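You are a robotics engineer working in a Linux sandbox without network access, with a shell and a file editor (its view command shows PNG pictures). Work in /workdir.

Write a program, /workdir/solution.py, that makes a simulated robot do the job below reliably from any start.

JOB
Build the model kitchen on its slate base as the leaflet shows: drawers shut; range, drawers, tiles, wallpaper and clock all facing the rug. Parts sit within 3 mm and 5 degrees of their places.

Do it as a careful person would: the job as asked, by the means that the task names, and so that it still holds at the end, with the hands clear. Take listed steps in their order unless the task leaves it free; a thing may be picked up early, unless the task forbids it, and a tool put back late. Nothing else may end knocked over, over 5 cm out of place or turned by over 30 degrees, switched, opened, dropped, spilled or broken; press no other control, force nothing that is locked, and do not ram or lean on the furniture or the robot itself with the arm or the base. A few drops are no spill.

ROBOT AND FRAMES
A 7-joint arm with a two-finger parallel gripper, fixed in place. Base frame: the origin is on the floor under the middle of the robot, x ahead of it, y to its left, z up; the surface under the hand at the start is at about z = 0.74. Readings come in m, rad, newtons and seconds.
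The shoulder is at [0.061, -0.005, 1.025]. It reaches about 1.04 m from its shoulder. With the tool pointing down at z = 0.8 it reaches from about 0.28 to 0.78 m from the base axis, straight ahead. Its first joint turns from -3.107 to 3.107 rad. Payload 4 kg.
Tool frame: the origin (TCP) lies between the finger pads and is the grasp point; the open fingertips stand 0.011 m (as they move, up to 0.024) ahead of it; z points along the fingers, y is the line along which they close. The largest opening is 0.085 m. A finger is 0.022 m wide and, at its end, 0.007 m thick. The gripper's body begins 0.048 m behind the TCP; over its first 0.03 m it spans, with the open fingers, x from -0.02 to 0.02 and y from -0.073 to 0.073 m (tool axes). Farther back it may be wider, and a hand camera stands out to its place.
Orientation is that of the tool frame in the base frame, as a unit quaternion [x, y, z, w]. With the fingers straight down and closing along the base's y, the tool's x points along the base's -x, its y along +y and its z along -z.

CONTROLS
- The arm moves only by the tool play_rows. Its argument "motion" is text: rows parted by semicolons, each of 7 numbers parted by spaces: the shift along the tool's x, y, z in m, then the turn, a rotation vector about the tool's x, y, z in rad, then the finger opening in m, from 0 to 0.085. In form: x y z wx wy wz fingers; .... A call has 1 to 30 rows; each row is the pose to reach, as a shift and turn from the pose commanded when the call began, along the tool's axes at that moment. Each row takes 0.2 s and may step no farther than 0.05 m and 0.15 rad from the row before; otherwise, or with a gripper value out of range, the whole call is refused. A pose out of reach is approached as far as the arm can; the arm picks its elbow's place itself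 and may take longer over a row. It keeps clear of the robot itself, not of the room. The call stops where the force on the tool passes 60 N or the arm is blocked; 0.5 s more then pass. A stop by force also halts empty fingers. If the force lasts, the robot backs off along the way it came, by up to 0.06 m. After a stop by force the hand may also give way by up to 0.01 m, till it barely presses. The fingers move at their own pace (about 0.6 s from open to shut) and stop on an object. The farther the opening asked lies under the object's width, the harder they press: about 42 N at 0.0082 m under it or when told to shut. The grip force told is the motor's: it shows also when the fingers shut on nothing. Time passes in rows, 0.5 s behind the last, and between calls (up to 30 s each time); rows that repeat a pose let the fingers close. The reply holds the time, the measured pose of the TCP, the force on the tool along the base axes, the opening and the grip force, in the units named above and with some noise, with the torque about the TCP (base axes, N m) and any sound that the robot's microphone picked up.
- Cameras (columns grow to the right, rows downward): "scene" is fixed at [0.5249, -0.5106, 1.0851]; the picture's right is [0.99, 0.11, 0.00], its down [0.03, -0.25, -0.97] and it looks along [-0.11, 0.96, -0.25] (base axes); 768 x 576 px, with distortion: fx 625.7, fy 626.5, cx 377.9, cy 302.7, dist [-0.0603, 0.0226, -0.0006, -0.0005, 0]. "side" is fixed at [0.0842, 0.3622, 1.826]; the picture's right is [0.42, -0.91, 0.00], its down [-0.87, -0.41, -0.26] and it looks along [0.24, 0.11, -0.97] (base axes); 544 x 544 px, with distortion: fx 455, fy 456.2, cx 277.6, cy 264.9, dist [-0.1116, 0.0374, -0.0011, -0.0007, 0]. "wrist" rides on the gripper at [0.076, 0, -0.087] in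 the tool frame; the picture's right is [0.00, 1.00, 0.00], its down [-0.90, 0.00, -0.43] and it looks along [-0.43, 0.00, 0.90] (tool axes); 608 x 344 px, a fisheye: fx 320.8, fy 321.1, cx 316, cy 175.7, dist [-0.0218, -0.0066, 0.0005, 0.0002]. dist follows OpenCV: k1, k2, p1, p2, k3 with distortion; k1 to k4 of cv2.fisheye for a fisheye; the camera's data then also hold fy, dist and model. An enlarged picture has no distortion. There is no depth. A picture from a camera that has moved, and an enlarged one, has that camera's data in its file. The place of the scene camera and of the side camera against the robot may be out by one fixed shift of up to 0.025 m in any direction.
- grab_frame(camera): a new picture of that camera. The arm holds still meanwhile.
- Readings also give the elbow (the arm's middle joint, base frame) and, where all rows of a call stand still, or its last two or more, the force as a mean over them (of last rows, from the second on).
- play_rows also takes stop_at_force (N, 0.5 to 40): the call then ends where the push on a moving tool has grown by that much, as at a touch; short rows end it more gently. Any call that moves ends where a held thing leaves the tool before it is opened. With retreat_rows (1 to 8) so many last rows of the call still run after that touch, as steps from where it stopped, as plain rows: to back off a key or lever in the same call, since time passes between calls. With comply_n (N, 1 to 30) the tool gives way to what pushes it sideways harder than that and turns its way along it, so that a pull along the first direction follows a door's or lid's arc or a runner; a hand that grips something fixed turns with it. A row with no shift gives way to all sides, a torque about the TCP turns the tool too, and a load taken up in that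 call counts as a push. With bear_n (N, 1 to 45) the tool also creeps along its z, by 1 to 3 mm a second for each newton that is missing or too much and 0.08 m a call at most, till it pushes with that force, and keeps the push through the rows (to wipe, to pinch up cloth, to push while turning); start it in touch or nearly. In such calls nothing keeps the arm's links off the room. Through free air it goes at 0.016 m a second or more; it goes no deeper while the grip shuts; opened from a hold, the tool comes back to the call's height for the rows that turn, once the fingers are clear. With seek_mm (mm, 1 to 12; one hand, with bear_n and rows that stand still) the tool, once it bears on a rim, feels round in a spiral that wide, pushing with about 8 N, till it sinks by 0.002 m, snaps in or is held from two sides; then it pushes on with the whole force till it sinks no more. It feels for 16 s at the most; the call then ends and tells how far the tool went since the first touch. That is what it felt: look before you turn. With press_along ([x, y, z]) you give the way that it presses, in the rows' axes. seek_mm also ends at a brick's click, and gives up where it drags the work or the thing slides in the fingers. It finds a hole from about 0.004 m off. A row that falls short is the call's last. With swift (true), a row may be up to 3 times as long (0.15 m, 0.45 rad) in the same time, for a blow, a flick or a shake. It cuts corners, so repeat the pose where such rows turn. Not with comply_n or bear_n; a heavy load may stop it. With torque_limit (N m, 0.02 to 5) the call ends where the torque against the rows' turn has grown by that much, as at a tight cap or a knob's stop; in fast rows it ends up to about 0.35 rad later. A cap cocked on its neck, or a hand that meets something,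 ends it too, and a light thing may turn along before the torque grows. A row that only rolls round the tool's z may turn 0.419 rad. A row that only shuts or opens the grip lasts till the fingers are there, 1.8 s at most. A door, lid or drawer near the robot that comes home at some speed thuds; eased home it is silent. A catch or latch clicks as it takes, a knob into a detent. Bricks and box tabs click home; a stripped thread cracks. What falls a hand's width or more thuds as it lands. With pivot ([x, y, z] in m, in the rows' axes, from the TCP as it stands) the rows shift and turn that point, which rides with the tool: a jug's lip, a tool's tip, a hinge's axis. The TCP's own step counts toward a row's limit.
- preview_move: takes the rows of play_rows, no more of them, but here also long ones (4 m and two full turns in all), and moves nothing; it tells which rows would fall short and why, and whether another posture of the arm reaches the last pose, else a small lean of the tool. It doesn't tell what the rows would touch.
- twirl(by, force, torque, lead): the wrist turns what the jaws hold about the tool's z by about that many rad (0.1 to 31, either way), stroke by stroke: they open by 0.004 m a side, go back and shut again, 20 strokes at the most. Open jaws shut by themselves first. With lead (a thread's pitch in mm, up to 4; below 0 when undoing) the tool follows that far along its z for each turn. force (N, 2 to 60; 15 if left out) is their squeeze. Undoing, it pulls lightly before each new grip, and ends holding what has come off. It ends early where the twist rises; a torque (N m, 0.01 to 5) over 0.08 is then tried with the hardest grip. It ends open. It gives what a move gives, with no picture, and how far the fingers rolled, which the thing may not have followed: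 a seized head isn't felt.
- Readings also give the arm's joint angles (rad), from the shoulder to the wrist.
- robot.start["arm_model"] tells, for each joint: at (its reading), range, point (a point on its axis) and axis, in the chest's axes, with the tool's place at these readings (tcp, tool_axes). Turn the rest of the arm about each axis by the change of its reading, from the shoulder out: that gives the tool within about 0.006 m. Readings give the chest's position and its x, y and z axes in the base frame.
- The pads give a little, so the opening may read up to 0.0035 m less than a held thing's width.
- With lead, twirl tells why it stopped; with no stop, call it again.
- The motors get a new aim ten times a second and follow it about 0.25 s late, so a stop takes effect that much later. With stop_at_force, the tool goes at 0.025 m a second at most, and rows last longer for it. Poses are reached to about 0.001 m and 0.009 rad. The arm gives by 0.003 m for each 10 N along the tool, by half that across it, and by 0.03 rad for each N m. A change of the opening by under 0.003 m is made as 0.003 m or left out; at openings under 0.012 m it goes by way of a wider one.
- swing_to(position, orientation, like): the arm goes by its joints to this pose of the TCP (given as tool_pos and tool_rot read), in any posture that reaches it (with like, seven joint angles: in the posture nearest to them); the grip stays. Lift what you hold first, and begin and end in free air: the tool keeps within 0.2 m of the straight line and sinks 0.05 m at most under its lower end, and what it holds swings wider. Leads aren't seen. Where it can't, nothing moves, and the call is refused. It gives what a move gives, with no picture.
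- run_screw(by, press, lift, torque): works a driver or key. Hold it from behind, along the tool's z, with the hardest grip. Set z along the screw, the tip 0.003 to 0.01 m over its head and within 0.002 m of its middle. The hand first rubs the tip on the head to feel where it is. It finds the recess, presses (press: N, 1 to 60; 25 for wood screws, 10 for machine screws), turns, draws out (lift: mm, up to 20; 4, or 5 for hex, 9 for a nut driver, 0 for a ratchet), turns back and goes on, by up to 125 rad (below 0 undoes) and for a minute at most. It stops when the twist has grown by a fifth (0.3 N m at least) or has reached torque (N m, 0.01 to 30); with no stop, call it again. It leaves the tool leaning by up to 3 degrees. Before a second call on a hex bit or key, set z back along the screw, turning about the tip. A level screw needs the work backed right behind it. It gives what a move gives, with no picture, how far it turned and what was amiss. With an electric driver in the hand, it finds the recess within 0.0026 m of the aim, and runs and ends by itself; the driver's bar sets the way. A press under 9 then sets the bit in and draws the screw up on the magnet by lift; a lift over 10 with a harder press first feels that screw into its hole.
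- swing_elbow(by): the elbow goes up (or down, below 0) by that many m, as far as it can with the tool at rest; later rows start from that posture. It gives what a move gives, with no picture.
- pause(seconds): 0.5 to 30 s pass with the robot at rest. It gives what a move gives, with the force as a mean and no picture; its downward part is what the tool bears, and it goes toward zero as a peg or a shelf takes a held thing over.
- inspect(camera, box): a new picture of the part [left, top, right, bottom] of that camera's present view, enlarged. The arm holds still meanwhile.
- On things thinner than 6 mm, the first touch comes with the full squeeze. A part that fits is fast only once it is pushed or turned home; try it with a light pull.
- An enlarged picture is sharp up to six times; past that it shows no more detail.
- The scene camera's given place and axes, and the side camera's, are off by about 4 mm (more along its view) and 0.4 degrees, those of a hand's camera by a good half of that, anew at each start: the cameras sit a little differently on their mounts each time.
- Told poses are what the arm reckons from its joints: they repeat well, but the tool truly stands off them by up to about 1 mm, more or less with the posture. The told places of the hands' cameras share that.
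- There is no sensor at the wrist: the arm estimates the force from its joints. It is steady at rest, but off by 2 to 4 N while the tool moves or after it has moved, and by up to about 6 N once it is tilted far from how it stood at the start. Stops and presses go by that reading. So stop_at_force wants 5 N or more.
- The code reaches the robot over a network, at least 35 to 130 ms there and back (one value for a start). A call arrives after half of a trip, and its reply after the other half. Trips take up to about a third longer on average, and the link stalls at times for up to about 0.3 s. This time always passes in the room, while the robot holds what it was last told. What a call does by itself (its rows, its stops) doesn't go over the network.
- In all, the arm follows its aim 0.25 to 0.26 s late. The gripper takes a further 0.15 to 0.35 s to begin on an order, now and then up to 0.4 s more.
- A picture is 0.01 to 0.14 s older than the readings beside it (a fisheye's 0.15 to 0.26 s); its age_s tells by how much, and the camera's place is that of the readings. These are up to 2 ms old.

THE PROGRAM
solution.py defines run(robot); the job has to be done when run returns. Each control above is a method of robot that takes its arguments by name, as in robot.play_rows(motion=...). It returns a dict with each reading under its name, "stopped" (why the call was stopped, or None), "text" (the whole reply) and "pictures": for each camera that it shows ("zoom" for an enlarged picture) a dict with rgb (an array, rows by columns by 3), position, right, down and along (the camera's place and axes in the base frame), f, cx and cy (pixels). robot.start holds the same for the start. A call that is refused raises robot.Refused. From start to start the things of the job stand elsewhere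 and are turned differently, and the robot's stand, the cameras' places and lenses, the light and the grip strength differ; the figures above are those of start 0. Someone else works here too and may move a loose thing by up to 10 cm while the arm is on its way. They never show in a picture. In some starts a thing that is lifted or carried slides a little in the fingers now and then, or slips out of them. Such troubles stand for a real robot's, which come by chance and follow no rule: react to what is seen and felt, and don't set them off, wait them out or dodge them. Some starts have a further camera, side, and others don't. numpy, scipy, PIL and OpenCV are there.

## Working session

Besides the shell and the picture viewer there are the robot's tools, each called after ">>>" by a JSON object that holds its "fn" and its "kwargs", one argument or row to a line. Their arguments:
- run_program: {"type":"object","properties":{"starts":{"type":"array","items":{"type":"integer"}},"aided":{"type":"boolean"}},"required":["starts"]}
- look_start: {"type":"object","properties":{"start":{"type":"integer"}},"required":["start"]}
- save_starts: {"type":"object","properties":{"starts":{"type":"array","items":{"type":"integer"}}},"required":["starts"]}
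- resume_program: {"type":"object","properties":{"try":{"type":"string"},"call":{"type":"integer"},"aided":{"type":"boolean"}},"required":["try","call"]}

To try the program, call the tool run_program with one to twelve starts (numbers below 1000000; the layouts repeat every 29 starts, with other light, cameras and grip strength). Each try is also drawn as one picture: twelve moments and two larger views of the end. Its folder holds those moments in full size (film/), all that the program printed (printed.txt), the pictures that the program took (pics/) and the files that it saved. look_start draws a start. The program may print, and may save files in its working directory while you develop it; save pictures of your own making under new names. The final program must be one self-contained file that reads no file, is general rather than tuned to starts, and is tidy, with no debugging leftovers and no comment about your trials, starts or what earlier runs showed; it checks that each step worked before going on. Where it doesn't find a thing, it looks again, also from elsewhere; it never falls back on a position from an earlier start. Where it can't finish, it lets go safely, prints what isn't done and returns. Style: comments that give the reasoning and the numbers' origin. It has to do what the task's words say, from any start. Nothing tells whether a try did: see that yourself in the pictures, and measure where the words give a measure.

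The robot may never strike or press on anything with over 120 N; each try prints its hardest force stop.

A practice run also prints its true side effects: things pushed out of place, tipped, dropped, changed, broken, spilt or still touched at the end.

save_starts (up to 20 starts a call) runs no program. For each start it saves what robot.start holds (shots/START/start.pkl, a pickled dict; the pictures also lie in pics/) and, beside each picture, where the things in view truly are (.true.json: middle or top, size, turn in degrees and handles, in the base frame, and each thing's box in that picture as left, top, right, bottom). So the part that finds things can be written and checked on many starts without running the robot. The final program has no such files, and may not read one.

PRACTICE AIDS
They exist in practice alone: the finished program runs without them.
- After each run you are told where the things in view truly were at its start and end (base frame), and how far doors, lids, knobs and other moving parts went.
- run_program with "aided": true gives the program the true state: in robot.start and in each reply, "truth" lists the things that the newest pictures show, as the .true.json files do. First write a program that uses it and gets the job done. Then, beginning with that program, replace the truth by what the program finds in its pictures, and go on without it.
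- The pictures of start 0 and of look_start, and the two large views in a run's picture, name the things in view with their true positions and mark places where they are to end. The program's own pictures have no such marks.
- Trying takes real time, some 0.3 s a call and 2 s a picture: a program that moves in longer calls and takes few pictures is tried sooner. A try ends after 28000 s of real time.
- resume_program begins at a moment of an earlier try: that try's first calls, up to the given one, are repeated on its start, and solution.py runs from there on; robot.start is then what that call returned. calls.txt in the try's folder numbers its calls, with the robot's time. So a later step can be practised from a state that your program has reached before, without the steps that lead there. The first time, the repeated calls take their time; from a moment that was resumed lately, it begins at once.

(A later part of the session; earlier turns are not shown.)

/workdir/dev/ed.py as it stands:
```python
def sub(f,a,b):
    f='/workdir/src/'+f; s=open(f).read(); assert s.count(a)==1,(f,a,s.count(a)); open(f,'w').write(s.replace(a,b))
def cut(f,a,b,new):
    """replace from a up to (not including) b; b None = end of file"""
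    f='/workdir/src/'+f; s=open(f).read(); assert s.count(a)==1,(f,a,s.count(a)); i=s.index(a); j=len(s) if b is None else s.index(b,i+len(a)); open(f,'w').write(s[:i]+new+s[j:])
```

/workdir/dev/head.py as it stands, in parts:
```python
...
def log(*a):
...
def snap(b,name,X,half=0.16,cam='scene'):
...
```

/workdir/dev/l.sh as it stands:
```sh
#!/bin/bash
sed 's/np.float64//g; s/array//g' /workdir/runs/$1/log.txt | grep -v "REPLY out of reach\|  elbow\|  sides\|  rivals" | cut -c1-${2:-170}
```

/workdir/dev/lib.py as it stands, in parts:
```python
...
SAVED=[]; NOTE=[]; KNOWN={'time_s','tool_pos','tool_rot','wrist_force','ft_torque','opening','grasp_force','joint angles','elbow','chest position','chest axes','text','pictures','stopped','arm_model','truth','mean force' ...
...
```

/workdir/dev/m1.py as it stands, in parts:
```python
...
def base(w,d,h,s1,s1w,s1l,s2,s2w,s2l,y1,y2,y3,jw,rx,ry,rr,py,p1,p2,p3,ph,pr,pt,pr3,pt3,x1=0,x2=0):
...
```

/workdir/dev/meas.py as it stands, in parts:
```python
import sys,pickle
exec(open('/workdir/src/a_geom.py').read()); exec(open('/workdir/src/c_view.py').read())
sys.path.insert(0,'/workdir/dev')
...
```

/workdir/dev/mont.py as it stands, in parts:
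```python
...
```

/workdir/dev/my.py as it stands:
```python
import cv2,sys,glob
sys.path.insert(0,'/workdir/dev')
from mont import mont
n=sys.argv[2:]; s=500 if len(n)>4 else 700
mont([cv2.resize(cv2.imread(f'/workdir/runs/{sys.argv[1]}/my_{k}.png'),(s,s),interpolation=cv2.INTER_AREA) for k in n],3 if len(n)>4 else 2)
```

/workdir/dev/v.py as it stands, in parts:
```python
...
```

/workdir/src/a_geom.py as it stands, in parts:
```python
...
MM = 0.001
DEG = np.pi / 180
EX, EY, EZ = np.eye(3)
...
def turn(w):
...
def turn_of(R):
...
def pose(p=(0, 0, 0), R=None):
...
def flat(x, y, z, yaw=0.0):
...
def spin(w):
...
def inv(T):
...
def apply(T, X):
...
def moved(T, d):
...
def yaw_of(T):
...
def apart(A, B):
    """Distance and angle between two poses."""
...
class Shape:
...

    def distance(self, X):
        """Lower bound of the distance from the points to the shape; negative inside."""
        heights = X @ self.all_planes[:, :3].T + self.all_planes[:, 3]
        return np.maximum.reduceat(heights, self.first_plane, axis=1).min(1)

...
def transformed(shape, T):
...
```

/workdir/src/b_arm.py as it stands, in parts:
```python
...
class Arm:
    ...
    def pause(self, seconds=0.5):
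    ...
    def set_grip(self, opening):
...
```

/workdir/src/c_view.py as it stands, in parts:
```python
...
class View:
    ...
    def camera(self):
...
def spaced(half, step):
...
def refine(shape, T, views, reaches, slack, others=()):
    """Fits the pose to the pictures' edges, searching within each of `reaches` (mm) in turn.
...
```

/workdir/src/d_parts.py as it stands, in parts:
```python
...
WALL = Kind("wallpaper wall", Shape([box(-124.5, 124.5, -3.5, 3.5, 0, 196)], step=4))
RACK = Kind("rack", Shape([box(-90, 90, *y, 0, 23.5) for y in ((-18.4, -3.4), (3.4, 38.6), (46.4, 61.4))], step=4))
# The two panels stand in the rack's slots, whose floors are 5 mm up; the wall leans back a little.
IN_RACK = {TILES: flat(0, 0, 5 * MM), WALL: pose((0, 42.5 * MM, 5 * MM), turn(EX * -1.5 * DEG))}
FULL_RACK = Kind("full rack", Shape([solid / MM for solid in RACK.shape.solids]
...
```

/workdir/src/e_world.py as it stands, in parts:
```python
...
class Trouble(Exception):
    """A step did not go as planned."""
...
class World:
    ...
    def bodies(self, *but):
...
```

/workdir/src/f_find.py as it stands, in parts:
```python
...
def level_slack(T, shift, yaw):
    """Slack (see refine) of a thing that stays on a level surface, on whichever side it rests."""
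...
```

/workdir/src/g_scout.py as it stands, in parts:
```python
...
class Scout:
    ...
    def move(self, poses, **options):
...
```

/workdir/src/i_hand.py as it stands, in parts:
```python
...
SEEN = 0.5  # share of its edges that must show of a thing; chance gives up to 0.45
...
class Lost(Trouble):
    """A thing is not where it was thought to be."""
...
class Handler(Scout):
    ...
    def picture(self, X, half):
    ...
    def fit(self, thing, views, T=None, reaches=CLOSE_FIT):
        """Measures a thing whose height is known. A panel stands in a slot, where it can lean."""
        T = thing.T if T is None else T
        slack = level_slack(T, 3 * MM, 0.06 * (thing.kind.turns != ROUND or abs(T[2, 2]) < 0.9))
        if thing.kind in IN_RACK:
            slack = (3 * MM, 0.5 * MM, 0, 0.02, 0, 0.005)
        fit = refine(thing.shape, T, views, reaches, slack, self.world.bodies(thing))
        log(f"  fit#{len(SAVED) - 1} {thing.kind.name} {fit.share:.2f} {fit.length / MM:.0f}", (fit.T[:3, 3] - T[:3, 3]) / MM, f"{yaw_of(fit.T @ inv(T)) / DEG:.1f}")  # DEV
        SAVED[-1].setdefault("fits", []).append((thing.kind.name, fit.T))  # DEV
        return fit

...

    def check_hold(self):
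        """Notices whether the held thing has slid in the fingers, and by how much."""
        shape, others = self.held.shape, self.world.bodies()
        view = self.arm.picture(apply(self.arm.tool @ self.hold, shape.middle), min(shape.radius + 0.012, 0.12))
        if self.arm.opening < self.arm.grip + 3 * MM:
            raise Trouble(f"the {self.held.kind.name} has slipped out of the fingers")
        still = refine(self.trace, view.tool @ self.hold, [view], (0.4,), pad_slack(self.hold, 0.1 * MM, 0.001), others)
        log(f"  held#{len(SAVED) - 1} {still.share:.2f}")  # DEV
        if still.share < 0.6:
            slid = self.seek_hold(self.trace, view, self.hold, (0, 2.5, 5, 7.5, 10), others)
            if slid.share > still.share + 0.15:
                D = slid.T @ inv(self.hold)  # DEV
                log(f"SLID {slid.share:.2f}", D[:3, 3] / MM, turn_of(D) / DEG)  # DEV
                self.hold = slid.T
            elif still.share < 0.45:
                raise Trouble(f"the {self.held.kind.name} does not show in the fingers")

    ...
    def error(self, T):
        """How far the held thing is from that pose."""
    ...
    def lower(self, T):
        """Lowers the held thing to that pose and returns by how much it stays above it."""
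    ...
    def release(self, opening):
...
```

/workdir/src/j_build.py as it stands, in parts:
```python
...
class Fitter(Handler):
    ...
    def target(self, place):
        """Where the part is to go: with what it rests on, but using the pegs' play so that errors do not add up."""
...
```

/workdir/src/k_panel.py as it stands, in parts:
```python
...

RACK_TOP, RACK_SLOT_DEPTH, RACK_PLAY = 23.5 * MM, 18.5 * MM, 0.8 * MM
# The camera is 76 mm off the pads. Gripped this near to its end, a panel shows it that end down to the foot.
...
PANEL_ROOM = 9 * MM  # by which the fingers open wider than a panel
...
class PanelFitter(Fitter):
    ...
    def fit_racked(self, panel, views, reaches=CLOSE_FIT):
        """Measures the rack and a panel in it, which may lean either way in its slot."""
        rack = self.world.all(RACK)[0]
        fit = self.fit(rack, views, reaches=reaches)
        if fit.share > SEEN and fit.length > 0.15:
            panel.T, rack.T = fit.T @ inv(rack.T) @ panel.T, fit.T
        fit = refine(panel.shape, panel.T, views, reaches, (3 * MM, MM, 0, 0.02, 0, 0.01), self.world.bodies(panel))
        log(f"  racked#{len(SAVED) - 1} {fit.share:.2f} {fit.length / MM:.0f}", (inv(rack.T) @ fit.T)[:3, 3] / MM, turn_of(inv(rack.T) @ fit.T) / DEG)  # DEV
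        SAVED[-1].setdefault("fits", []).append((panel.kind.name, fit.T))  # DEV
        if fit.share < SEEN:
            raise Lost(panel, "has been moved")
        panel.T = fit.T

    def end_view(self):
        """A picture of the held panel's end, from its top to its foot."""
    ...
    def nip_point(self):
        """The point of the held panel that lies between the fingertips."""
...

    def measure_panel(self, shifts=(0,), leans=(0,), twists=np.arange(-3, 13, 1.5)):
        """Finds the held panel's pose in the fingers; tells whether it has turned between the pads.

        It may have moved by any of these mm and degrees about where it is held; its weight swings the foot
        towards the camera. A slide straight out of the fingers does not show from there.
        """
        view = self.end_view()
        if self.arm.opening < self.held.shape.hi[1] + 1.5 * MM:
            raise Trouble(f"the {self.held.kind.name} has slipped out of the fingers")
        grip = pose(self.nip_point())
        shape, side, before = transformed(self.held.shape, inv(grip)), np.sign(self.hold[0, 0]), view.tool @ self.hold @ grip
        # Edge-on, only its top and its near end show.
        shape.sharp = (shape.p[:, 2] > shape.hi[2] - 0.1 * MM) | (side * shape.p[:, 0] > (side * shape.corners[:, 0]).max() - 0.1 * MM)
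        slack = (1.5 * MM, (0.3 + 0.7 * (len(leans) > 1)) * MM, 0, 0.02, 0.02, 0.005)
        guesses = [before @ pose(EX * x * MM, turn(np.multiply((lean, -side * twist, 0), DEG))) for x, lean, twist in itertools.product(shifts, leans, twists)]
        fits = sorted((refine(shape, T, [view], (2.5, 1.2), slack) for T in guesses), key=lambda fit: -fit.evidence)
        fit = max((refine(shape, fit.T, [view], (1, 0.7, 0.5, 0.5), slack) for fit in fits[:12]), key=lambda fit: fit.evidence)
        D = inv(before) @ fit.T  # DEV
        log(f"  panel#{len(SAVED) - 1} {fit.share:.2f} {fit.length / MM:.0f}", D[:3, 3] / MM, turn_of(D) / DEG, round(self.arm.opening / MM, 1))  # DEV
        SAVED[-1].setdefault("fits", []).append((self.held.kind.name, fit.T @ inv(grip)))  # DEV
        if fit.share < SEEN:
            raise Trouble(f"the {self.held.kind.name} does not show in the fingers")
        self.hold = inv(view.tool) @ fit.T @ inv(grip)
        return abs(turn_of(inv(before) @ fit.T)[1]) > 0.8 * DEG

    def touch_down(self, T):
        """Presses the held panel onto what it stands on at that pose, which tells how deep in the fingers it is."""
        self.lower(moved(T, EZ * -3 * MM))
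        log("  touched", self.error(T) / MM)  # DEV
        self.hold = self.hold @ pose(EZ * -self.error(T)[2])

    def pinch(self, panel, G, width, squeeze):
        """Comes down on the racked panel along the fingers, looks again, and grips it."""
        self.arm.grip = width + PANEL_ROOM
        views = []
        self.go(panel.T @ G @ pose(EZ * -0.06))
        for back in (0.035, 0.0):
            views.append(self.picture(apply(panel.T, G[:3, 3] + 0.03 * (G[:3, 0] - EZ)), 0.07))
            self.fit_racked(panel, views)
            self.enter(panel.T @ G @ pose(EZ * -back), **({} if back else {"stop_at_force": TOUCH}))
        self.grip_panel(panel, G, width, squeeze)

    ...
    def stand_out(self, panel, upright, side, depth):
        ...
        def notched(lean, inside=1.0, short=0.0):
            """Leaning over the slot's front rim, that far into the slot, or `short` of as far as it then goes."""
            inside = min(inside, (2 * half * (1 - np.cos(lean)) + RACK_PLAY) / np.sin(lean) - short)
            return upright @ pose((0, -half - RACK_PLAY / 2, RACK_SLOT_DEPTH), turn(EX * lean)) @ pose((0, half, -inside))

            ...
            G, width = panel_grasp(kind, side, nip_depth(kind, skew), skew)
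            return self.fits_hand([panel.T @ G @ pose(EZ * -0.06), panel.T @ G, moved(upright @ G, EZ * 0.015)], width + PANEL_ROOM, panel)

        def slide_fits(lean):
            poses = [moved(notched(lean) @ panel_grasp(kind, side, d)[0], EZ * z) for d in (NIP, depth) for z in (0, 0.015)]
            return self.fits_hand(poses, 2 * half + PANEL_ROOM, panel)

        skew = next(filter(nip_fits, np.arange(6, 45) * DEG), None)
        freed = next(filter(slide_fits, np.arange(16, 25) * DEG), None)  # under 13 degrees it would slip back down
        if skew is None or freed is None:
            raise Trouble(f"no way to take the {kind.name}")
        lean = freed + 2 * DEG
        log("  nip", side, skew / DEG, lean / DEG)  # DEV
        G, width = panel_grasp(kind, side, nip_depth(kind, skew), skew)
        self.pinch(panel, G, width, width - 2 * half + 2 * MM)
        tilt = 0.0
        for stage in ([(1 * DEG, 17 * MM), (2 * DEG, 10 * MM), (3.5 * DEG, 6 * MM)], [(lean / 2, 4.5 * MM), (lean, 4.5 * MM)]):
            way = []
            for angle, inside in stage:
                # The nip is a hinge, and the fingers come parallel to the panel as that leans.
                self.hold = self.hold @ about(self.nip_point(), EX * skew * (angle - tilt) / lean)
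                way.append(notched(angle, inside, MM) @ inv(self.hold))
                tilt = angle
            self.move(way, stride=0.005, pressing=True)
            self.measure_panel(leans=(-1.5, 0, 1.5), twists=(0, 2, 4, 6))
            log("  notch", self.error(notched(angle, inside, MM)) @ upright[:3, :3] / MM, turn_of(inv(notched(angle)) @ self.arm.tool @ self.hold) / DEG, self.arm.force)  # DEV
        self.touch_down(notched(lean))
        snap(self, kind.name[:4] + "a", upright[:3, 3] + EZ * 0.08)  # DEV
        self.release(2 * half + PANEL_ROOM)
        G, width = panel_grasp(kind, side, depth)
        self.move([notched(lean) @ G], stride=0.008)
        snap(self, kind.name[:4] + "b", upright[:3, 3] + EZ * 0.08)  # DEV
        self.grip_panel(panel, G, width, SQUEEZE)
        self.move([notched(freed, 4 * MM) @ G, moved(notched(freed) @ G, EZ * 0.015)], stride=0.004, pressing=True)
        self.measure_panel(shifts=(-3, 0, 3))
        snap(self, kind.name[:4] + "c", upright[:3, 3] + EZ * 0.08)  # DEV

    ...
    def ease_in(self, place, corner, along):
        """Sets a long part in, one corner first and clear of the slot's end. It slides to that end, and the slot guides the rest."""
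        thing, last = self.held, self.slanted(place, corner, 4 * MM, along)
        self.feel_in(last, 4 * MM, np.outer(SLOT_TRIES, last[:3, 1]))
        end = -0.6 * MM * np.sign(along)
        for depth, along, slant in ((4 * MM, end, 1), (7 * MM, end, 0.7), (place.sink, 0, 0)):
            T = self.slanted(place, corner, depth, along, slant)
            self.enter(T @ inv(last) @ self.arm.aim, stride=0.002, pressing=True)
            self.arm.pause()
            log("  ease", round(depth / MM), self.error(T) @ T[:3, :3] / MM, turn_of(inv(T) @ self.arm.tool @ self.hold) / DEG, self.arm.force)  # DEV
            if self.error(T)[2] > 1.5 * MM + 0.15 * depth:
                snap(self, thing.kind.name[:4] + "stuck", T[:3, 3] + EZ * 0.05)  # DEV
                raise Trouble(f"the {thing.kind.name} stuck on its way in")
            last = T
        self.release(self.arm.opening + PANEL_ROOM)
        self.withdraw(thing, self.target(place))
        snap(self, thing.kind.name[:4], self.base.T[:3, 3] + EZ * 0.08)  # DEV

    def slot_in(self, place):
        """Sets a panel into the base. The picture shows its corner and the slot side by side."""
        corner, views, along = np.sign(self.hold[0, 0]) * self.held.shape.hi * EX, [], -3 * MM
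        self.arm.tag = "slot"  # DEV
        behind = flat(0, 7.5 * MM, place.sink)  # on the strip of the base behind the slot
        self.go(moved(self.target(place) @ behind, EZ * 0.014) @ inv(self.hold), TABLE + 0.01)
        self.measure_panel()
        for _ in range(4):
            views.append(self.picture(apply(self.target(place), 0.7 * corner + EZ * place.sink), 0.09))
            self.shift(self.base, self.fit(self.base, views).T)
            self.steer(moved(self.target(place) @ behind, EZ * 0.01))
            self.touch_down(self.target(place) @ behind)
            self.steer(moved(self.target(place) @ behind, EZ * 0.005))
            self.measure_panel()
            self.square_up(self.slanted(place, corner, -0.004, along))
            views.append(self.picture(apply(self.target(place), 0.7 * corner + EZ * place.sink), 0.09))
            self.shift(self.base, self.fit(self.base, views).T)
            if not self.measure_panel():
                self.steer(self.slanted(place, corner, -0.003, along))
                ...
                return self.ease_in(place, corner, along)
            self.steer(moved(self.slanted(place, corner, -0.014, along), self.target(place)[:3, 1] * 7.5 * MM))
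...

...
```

```bash
cd /workdir; cat > /tmp/e.py <<'EOF'
exec(open('/workdir/dev/ed.py').read())
sub('a_geom.py','''    def distance(self, X):''','''    def weighted(self, counts):
        """A copy in which each edge point counts that many times in a fit."""
        twin = copy.copy(self)
        for name in ("p", "span", "n1", "n2", "bright", "sharp", "crease"):
            setattr(twin, name, np.repeat(getattr(self, name), counts, axis=0))
        return twin

    def distance(self, X):''')
cut('k_panel.py','    def measure_panel(self, shifts','    def touch_down(self','''    def measure_panel(self, leans=(0,)):
        """Finds the held panel's pose in the fingers; tells whether it has turned between the pads.

        Its long edges give its pose across the pads, and the two short ones at its end the rest; its weight
        would swing the foot towards the camera. A slide straight out of the fingers does not show from there.
        """
        view = self.end_view()
        if self.arm.opening < self.held.shape.hi[1] + 1.5 * MM:
            raise Trouble(f"the {self.held.kind.name} has slipped out of the fingers")
        grip = pose(self.nip_point())
        shape, side, before = transformed(self.held.shape, inv(grip)), np.sign(self.hold[0, 0]), view.tool @ self.hold @ grip
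        top, end = shape.p[:, 2] > shape.hi[2] - 0.1 * MM, side * shape.p[:, 0] > (side * shape.corners[:, 0]).max() - 0.1 * MM
        shape = shape.weighted(np.where(end & (np.abs(shape.span[:, 1]) > MM), 4, top | end))
        across = np.array([0, (0.3 + 0.7 * (len(leans) > 1)) * MM, 0, 0.02, 0, 0.005])
        T = max((refine(shape, before @ spin(EX * lean * DEG), [view], (2.5, 1.2, 0.7), across) for lean in leans), key=lambda fit: fit.share).T
        tries = list(itertools.product(np.arange(-4, 4.1, 0.8), np.arange(-3, 13, 0.25)))
        fits = [refine(shape, T @ pose(EX * x * MM, turn(EY * -side * twist * DEG)), [view], (0.7,), np.zeros(6)) for x, twist in tries]
        T = fits[np.argmax([fit.evidence / MM - 0.7 * abs(x) - 0.5 * abs(twist) for fit, (x, twist) in zip(fits, tries)])].T
        fit = refine(shape, T, [view], (0.7, 0.5, 0.5), across + (0.3 * MM, 0, 0, 0, 0.002, 0))
        D = inv(before) @ fit.T  # DEV
        log(f"  panel#{len(SAVED) - 1} {fit.share:.2f} {fit.length / MM:.0f}", D[:3, 3] / MM, turn_of(D) / DEG, round(self.arm.opening / MM, 1))  # DEV
        SAVED[-1].setdefault("fits", []).append((self.held.kind.name, fit.T @ inv(grip)))  # DEV
        if fit.share < SEEN:
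            raise Trouble(f"the {self.held.kind.name} does not show in the fingers")
        self.hold = inv(view.tool) @ fit.T @ inv(grip)
        return abs(turn_of(inv(before) @ fit.T)[1]) > 0.8 * DEG

''')
sub('k_panel.py','self.measure_panel(leans=(-1.5, 0, 1.5), twists=(0, 2, 4, 6))','self.measure_panel((-1.5, 0, 1.5))')
s=open('/workdir/src/k_panel.py').read().replace('self.measure_panel(shifts=(-3, 0, 3))','self.measure_panel()'); open('/workdir/src/k_panel.py','w').write(s)
cut('i_hand.py','''        slack = level_slack(T, 3 * MM, 0.06 *''','''        log(f"  fit#''','''        slack, poses = level_slack(T, 3 * MM, 0.06 * (thing.kind.turns != ROUND or abs(T[2, 2]) < 0.9)), [T]
        if thing.kind in IN_RACK:
            slack, poses = (2 * MM, 0.5 * MM, 0, 0.01, 0, 0.005), [flat(*T[:3, 3], yaw_of(T)) @ spin(EX * lean * DEG) for lean in range(-2, 3)]
        fit = max((refine(thing.shape, U, views, reaches, slack, self.world.bodies(thing)) for U in poses), key=lambda fit: fit.share)
''')
sub('i_hand.py','''f"{yaw_of(fit.T @ inv(T)) / DEG:.1f}")''','''f"{yaw_of(fit.T @ inv(T)) / DEG:.1f}", f"lean {fit.T[2, 1] / DEG:.2f}" if thing.kind in IN_RACK else "")''')
cut('k_panel.py','''        fit = refine(panel.shape, panel.T, views, reaches''','''        if fit.share < SEEN:
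            raise Lost(panel''','''        fit = self.fit(panel, views, reaches=reaches)
''')
sub('k_panel.py','''        self.release(self.arm.opening + PANEL_ROOM)
        self.withdraw''','''        width = self.arm.opening
        self.release(width + PANEL_ROOM)
        wobble(self, thing, place, width)  # DEV
        self.withdraw''')
EOF
python3 /tmp/e.py; cat >> dev/head.py <<'EOF'
def wobble(b,thing,place,width):
    T0=b.arm.aim; tg=b.base.T@place.T; side=np.sign((inv(tg)@T0)[0,0])
    def top():
        v=b.arm.picture(apply(b.arm.tool,(0.03,0,0.0)),0.035); X=np.array([[side*thing.shape.hi[0]-side*0.012,0,thing.shape.hi[2] if thing.kind in IN_RACK else 0.0173]])
        sh=thing.shape.weighted((np.abs(thing.shape.p[:,2]-X[0,2])<1e-4).astype(int))
        f=max((refine(sh,tg@flat(0,y*MM,0),[v],(1,0.7,0.5),(0.1*MM,MM,0,0,0,0.003)) for y in np.arange(-5,5.1,1)),key=lambda f:f.share)
        return round((inv(tg)@f.T)[1,3]/MM,2),round(f.share,2)
    log('WOBBLE first',top(),'hand',apply(inv(tg),b.arm.tool[:3,3])[1]/MM)
    for off in (0,1.2,-1.2,2.2,-2.2,0):
        b.arm.set_grip(width-2*MM)
        b.move([moved(T0,tg[:3,1]*(off+2)*MM),moved(T0,tg[:3,1]*off*MM)] if off==0 else [moved(T0,tg[:3,1]*off*MM)],pressing=True) if 0 else b.move([moved(T0,tg[:3,1]*off*MM)],pressing=True)
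        a=top(); b.arm.set_grip(width+14*MM); c=top(); b.arm.pause(3); log('WOBBLE',off,'held',a,'free',c,'later',top())
EOF
python3 -c "exec(open('dev/lib.py').read())"
```

```text
(no output)
```

>>> {"fn": "resume_program", "kwargs": {
  "try": "023_start3",
  "call": 1086
}}

```text
start 3: the program ran to its end; ended at 1403 s after 70 calls; force stops 0; side effects: km tiles is still touched; picture: runs/035_start3/film.png
truly, at the start (base frame, m): model range middle [0.244, 0.611, 0.778], turned -45.0 degrees; model hotplate lid middle [0.191, 0.514, 0.746], turned -107.0 degrees; model hotplate lid middle [0.177, 0.712, 0.746], turned 141.0 degrees; model scone board middle [0.68, 0.162, 0.749], turned 16.0 degrees; model unit carcass middle [0.036, 0.625, 0.776], turned -74.0 degrees; model worktop middle [0.086, 0.473, 0.744], turned -25.0 degrees; model drawer middle [0.41, 0.183, 0.749], turned 11.0 degrees; model drawer middle [0.495, 0.206, 0.749], turned -40.0 degrees; model drawer middle [0.337, 0.234, 0.749], turned 124.0 degrees; model unit carcass middle [0.141, 0.601, 0.776], turned 173.0 degrees; model worktop middle [0.182, 0.398, 0.744], turned -64.0 degrees; model drawer middle [0.478, 0.127, 0.749], turned -53.0 degrees; model drawer middle [0.548, 0.043, 0.749], turned -128.0 degrees; model drawer middle [0.576, 0.248, 0.749], turned -169.0 degrees; model tile panel middle [0.302, 0.709, 0.81], turned -35.0 degrees; model wallpaper wall middle [0.328, 0.746, 0.843], turned -35.0 degrees
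truly, at the end (base frame, m): model range middle [0.371, 0.412, 0.8], turned -45.0 degrees; model hotplate lid middle [0.375, 0.408, 0.84], turned -107.0 degrees; model hotplate lid middle [0.403, 0.381, 0.84], turned 51.0 degrees; model scone board middle [0.341, 0.443, 0.843], turned 121.0 degrees; model unit carcass middle [0.304, 0.483, 0.798], turned -45.0 degrees; model worktop middle [0.302, 0.482, 0.835], turned -45.0 degrees; model drawer middle [0.438, 0.343, 0.78], turned -45.0 degrees; model drawer middle [0.3, 0.479, 0.819], turned -45.0 degrees; model drawer middle [0.437, 0.342, 0.819], turned -45.0 degrees; model unit carcass middle [0.441, 0.346, 0.798], turned -45.0 degrees; model worktop middle [0.439, 0.344, 0.835], turned -45.0 degrees; model drawer middle [0.437, 0.342, 0.799], turned -45.0 degrees; model drawer middle [0.301, 0.48, 0.78], turned -45.0 degrees; model drawer middle [0.301, 0.48, 0.799], turned -45.0 degrees; model tile panel middle [0.393, 0.434, 0.81], turned -45.0 degrees; model wallpaper wall middle [0.325, 0.743, 0.843], turned -35.0 degrees
```

```bash
cd /workdir; dev/l.sh 035_start3 | cut -c1-150 | grep -v "^  File\|^    "
```

```text
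[1306] === 14 tile panel
[1327]   fit#1 rack 0.66 1131 [ 0.39 -0.22  0.  ] -0.1 
[1327]   fit#1 tile panel 0.74 1171 [ 0.49  0.08 -0.  ] -0.0 lean -0.14
[1327] plan tile panel 1 0.028
[1327]   nip 1 10.0 18.0
[1349]   fit#2 rack 0.73 668 [-0.82 -0.14  0.  ] 0.1 
[1349]   fit#2 tile panel 0.88 251 [-0.4   0.46 -0.  ] -0.0 lean -0.07
[1351]   fit#3 rack 0.67 1152 [ 0.2  -0.07  0.  ] 0.0 
[1351]   fit#3 tile panel 0.77 529 [0.35 0.06 0.  ] -0.1 lean -0.03
[1354]   gripped 6.3 7.0623580652110265 34.0 [2.48 2.56 0.92]
[1357]   panel#4 0.78 162 [ 0.77 -0.13 -0.  ] [2.27 0.25 0.17] 6.3
[1357]   notch [-1.45  3.23 -0.56] [2.14 0.45 0.27] [ 2.55  3.   -1.11]
[1361]   panel#5 0.83 105 [ 0.07 -0.17  0.  ] [ 0.88 -0.97 -0.07] 6.0
[1361]   notch [1.12 1.26 1.  ] [ 0.92 -0.87 -0.04] [2.16 3.7  0.6 ]
[1364]   lowered [-0.85 -0.82 -0.11] [3.94 1.77 1.71]
[1364]   touched [-0.85 -0.82 -3.11]
[1368]   gripped 6.0 6.0 35.9 [ 1.57  1.45 -0.33]
[1371]   panel#6 0.82 161 [ 0.74 -0.01 -0.  ] [ 0.07 -0.34  0.06] 6.0
[1371]   low way (29, (0.0))
[1382]   panel#7 0.90 159 [ 0.65 -0.04  0.  ] [-0.11  0.37  0.  ] 6.0
[1384]   fit#8 base 0.77 1258 [-0.11  0.01 -0.  ] 0.0 
[1388]   lowered [-0.16  1.31  7.68] [ 1.37  2.33 13.21]
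[1388]   touched [-0.16  1.31  4.68]
[1389]   panel#9 0.90 155 [-1.61 -0.01 -0.  ] [-0.19 -0.56 -0.  ] 6.0
[1393]   fit#10 base 0.83 2425 [-0.03  0.07 -0.  ] 0.0 
[1394]   panel#11 0.86 155 [ 0.07  0.   -0.  ] [ 0.18 -0.    0.04] 6.0
[1396]   corner [-2.9  -1.16 18.55] [0.12 1.77 0.08]
[1398]   feel [0. 0. 0.] [ 0.77  0.16 -0.33] [ 1.98  4.69 -1.78]
[1400]   ease 4 [ 0.33  0.4  -0.31] [ 0.11 -0.04  0.08] [ 1.27  4.06 -0.67]
[1402]   ease 7 [0.49 1.45 3.31] [0.1  0.25 0.04] [2.13 3.29 4.74]
[1402] Traceback (most recent call last):
<run_path>.Trouble: the tile panel stuck on its way in
```

```bash
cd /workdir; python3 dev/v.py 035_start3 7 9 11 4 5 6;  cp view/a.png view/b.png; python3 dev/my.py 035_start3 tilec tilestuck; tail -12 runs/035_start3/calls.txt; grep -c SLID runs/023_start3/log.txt
```

```text
1145 1393.2 s pause
1146 1393.3 s inspect
1147 1394.5 s pause
1148 1394.6 s inspect
1149 1396.2 s play_rows
1150 1397.2 s play_rows
1151 1398.3 s pause
1152 1399.3 s play_rows
1153 1400.3 s pause
1154 1401.3 s play_rows
1155 1402.4 s pause
1156 1402.5 s inspect
0
```

View /workdir/view/a.png

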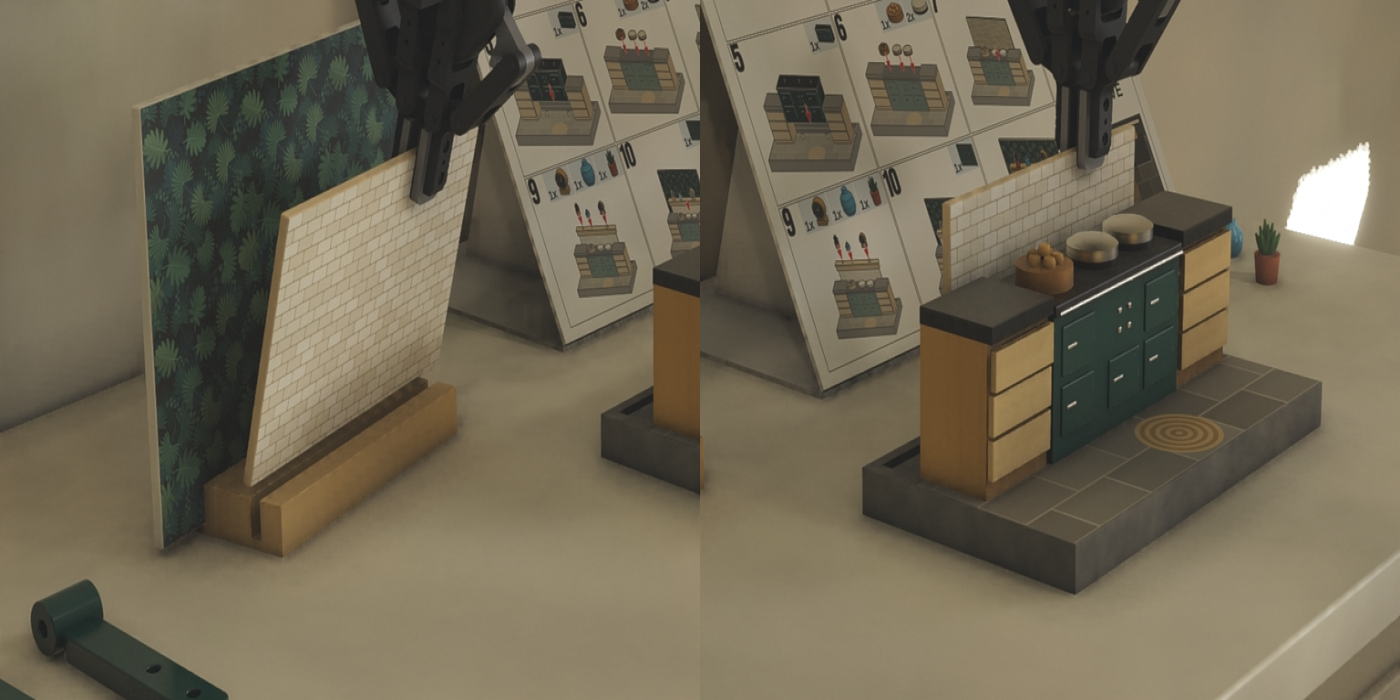

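View /workdir/view/b.png

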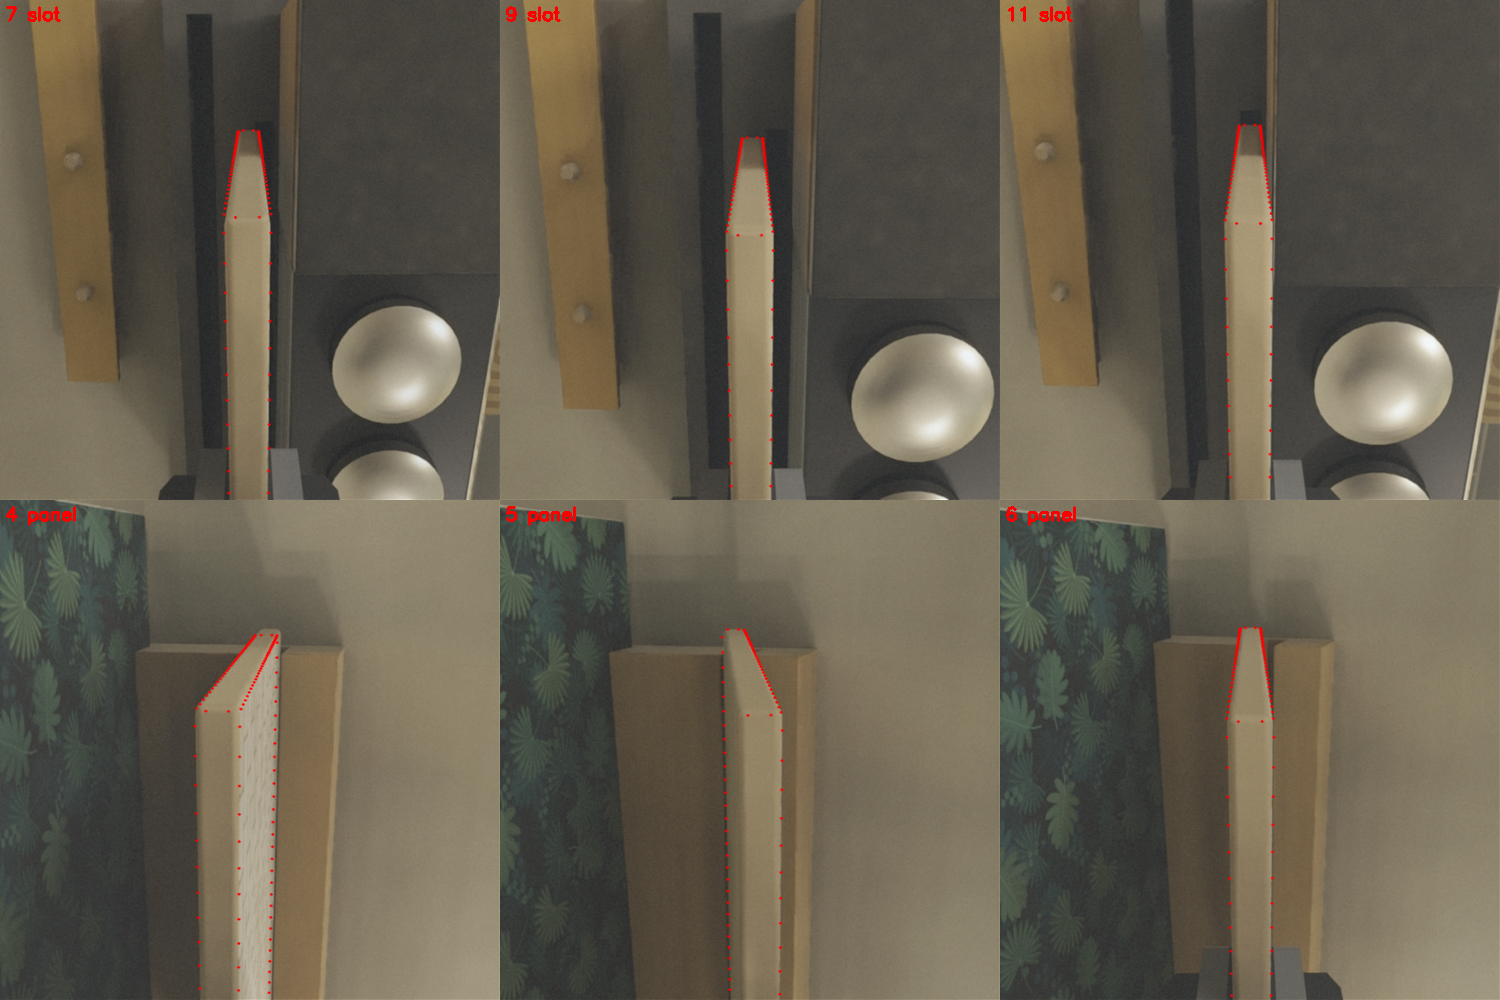

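```bash
cd /workdir; cat > /tmp/e.py <<'EOF'
exec(open('/workdir/dev/ed.py').read())
sub('d_parts.py','((-18.4, -3.4), (3.4, 38.6), (46.4, 61.4))','((-19, -4), (4, 38), (46, 61))')
sub('d_parts.py','pose((0, 42.5 * MM, 5 * MM)','pose((0, 42 * MM, 5 * MM)')
sub('k_panel.py','RACK_TOP, RACK_SLOT_DEPTH, RACK_PLAY = 23.5 * MM, 18.5 * MM, 0.8 * MM','RACK_SLOT_DEPTH, RACK_SLOT_WIDTH = 18.5 * MM, 8 * MM')
sub('k_panel.py','(2 * half * (1 - np.cos(lean)) + RACK_PLAY) / np.sin(lean)','(RACK_SLOT_WIDTH - 2 * half * np.cos(lean)) / np.sin(lean)')
sub('k_panel.py','pose((0, -half - RACK_PLAY / 2, RACK_SLOT_DEPTH)','pose((0, -RACK_SLOT_WIDTH / 2, RACK_SLOT_DEPTH)')
sub('k_panel.py','np.arange(16, 25) * DEG), None)  # under 13 degrees it would slip back down','np.arange(18, 26) * DEG), None)  # at less the tile panel would slip back down')
cut('k_panel.py','    def measure_panel(self, leans','    def pinch(self','''    def measure_panel(self, leans=(0,), touched=False):
        """Finds the held panel's pose in the fingers; tells whether it has moved between the pads.

        Its long edges give its pose across the pads. The short edge at its foot tells how far its weight has
        swung it, and the one at its top, to 2 mm, how far it has slid, unless a touch has just told that.
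        """
        view = self.end_view()
        if self.arm.opening < self.held.shape.hi[1] + 1.5 * MM:
            raise Trouble(f"the {self.held.kind.name} has slipped out of the fingers")
        grip = pose(self.nip_point())
        shape, side, before = transformed(self.held.shape, inv(grip)), np.sign(self.hold[0, 0]), view.tool @ self.hold @ grip
        top, end = shape.p[:, 2] > shape.hi[2] - 0.1 * MM, side * shape.p[:, 0] > (side * shape.corners[:, 0]).max() - 0.1 * MM
        counts = np.where(end & (np.abs(shape.span[:, 1]) > MM), 4, top | end)

        def best(points, poses):
            part = shape.weighted(counts * points)
            fits = [refine(part, T, [view], (0.7,), np.zeros(6)) for T in poses]
            return max(fits, key=lambda fit: fit.evidence - np.dot(apart(fit.T, before), (0.3, 0.03))).T

        across = np.array([0, (0.3 + 0.7 * (len(leans) > 1)) * MM, 0, 0.02, 0, 0.005])
        fits = [refine(shape.weighted(counts), before @ spin(EX * lean * DEG), [view], (2.5, 1.2, 0.7), across) for lean in leans]
        T = max(fits, key=lambda fit: fit.evidence).T
        shifts = np.outer(spaced(0.003, 0.0005), EX) if touched else np.outer(np.arange(-6, shape.hi[2] / MM, 1.5), -EZ * MM)
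        T = best(end & ~top, [T @ spin(EY * -side * twist * DEG) for twist in np.arange(-4, 13, 0.2)])
        T = best(top, [T @ pose(shift) for shift in shifts])
        T = best(end & ~top, [T @ spin(EY * twist * DEG) for twist in spaced(1.2, 0.2)])
        fit = refine(shape.weighted(counts), T, [view], (0.7, 0.5, 0.5), across + (0.3 * MM, 0, 0, 0, 0.002, 0))
        D = inv(before) @ fit.T
        log(f"  panel#{len(SAVED) - 1} {fit.share:.2f} {fit.length / MM:.0f}", D[:3, 3] / MM, turn_of(D) / DEG, round(self.arm.opening / MM, 1))  # DEV
        SAVED[-1].setdefault("fits", []).append((self.held.kind.name, fit.T @ inv(grip)))  # DEV
        if fit.share < SEEN:
            raise Trouble(f"the {self.held.kind.name} does not show in the fingers")
        self.hold = inv(view.tool) @ fit.T @ inv(grip)
        return abs(turn_of(D)[1]) > 0.8 * DEG or abs(D[2, 3]) > 2 * MM

    def touch_down(self, T):
        """Presses the held panel onto what it stands on at that pose, which tells how deep in the fingers it is."""
        for _ in range(4):
            lag = self.lower(moved(T, EZ * -3 * MM))
            log("  touched", self.error(T) / MM)  # DEV
            self.hold = self.hold @ pose(EZ * -self.error(T)[2])
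            if lag > MM:
                return
        raise Trouble(f"the {self.held.kind.name} finds no footing")

''')
sub('k_panel.py','''            self.measure_panel()
            self.square_up''','''            self.measure_panel(touched=True)
            self.square_up''')
sub('k_panel.py','''                snap(self, thing.kind.name[:4] + "stuck", T[:3, 3] + EZ * 0.05)  # DEV
''','''                snap(self, thing.kind.name[:4] + "stuck", T[:3, 3] + EZ * 0.05)  # DEV
                self.check_hold()
                if self.error(self.target(place))[2] < 3 * MM:  # it has slid home by itself
                    break
''')
sub('k_panel.py','''    def touch_down(self, T):''','''    def check_hold(self):
        return self.measure_panel() if self.held.kind in IN_RACK else super().check_hold()

    def touch_down(self, T):''')
EOF
python3 /tmp/e.py; python3 -c "exec(open('dev/lib.py').read())"
```

```text
(no output)
```

>>> {"fn": "resume_program", "kwargs": {
  "try": "023_start3",
  "call": 1086
}}

```text
start 3: the program ran to its end; ended at 1432 s after 112 calls; force stops 0; side effects: km tiles is still touched; picture: runs/036_start3/film.png
truly, at the start (base frame, m): model range middle [0.244, 0.611, 0.778], turned -45.0 degrees; model hotplate lid middle [0.191, 0.514, 0.746], turned -107.0 degrees; model hotplate lid middle [0.177, 0.712, 0.746], turned 141.0 degrees; model scone board middle [0.68, 0.162, 0.749], turned 16.0 degrees; model unit carcass middle [0.036, 0.625, 0.776], turned -74.0 degrees; model worktop middle [0.086, 0.473, 0.744], turned -25.0 degrees; model drawer middle [0.41, 0.183, 0.749], turned 11.0 degrees; model drawer middle [0.495, 0.206, 0.749], turned -40.0 degrees; model drawer middle [0.337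, 0.234, 0.749], turned 124.0 degrees; model unit carcass middle [0.141, 0.601, 0.776], turned 173.0 degrees; model worktop middle [0.182, 0.398, 0.744], turned -64.0 degrees; model drawer middle [0.478, 0.127, 0.749], turned -53.0 degrees; model drawer middle [0.548, 0.043, 0.749], turned -128.0 degrees; model drawer middle [0.576, 0.248, 0.749], turned -169.0 degrees; model tile panel middle [0.302, 0.709, 0.81], turned -35.0 degrees; model wallpaper wall middle [0.328, 0.746, 0.843], turned -35.0 degrees
truly, at the end (base frame, m): model range middle [0.371, 0.412, 0.8], turned -45.0 degrees; model hotplate lid middle [0.375, 0.408, 0.84], turned -107.0 degrees; model hotplate lid middle [0.403, 0.381, 0.84], turned 51.0 degrees; model scone board middle [0.341, 0.442, 0.843], turned 121.0 degrees; model unit carcass middle [0.303, 0.482, 0.798], turned -45.0 degrees; model worktop middle [0.301, 0.481, 0.835], turned -45.0 degrees; model drawer middle [0.438, 0.342, 0.78], turned -45.0 degrees; model drawer middle [0.3, 0.478, 0.819], turned -44.0 degrees; model drawer middle [0.436, 0.342, 0.819], turned -44.0 degrees; model unit carcass middle [0.44, 0.345, 0.798], turned -45.0 degrees; model worktop middle [0.439, 0.344, 0.835], turned -45.0 degrees; model drawer middle [0.437, 0.342, 0.799], turned -45.0 degrees; model drawer middle [0.3, 0.48, 0.78], turned -45.0 degrees; model drawer middle [0.3, 0.479, 0.799], turned -45.0 degrees; model tile panel middle [0.395, 0.442, 0.838], turned -45.0 degrees; model wallpaper wall middle [0.325, 0.742, 0.843], turned -34.0 degrees
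```

```bash
cd /workdir; dev/l.sh 036_start3 | cut -c1-150 | grep -v "^  File\|^    " | tail -n +9
```

```text
[1351]   fit#3 tile panel 0.83 526 [0.   0.08 0.  ] 0.0 lean -0.04
[1355]   gripped 6.9 7.0623580652110265 33.4 [3.29 3.4  1.33]
[1357]   panel#4 0.86 165 [ 0.17  0.04 -1.5 ] [ 1.5  -0.32  0.12] 6.3
[1357]   notch [ 0.24  1.77 -1.69] [ 1.32 -0.21  0.2 ] [ 2.31  3.09 -1.3 ]
[1361]   panel#5 0.81 105 [ 0.05 -0.41 -0.01] [ 1.06 -0.22 -0.02] 6.0
[1361]   notch [-1.22  0.62  0.31] [ 1.08  0.05 -0.02] [ 3.43  3.32 -0.34]
[1363]   lowered [-1.4   1.24  2.5 ] [0.66 1.69 3.91]
[1363]   touched [-1.4   1.24 -0.5 ]
[1368]   gripped 6.0 6.0 35.6 [0.74 1.87 0.58]
[1370]   panel#6 0.79 154 [-0.12  0.01  1.5 ] [ 0.14 -0.04  0.08] 6.0
[1370]   low way (29, (0.0))
[1383]   panel#7 0.84 164 [-0.01 -0.06  1.5 ] [-0.17 -3.13 -0.  ] 6.0
[1384]   fit#8 base 0.81 1190 [ 0.05  0.08 -0.  ] 0.0 
[1387]   lowered [0.58 1.08 8.51] [-0.09  1.58 13.72]
[1387]   touched [0.58 1.08 5.51]
[1389]   panel#9 0.74 165 [ 0.89 -0.01 -0.01] [-0.24  0.96  0.04] 6.0
[1392]   fit#10 base 0.83 2433 [-0.01 -0.02 -0.  ] 0.0 
[1393]   panel#11 0.80 160 [ 0.01 -0.01  3.  ] [ 0.13 -0.18 -0.06] 6.0
[1396]   fit#12 base 0.82 3629 [-0.03  0.01 -0.  ] 0.0 
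[1399]   lowered [0.44 1.01 6.17] [2.48 0.52 5.86]
[1399]   touched [0.44 1.01 3.17]
[1401]   panel#13 0.65 161 [ 1.04  0.04 -0.01] [-0.06  1.18  0.21] 6.0
[1404]   fit#14 base 0.83 4816 [-0.02  0.02 -0.  ] 0.0 
[1406]   panel#15 0.75 155 [-0.01 -0.05  3.  ] [ 0.01 -0.18 -0.24] 6.0
[1408]   fit#16 base 0.82 6004 [-0.04  0.01 -0.  ] -0.0 
[1411]   lowered [1.07 0.93 5.75] [0.97 1.42 8.16]
[1411]   touched [1.07 0.93 2.75]
[1413]   panel#17 0.66 152 [ 0.03  0.1  -0.  ] [-0.02  1.19  0.23] 6.0
[1416]   fit#18 base 0.82 7172 [-0.    0.02 -0.  ] 0.0 
[1418]   panel#19 0.72 153 [ 0.02 -0.11  4.5 ] [ 0.27 -0.22 -0.01] 6.0
[1420]   fit#20 base 0.81 8475 [-0.01 -0.01 -0.  ] -0.0 
[1423]   lowered [0.34 1.76 7.6 ] [ 2.87 -0.45 10.53]
[1423]   touched [0.34 1.76 4.6 ]
[1425]   panel#21 0.66 156 [-0.09 -0.03  0.  ] [-0.15  1.21  0.12] 6.0
[1430]   fit#22 base 0.82 9711 [ 0.01  0.01 -0.  ] 0.0 
[1431]   panel#23 0.75 150 [-0.02 -0.07  4.5 ] [-0.06 -0.2  -0.2 ] 6.0
[1432] Traceback (most recent call last):
<run_path>.Trouble: the tile panel keeps sliding in the fingers
```

```bash
cd /workdir; python3 dev/v.py 036_start3 6 7 9 11 13 15
```

```text
(no output)
```

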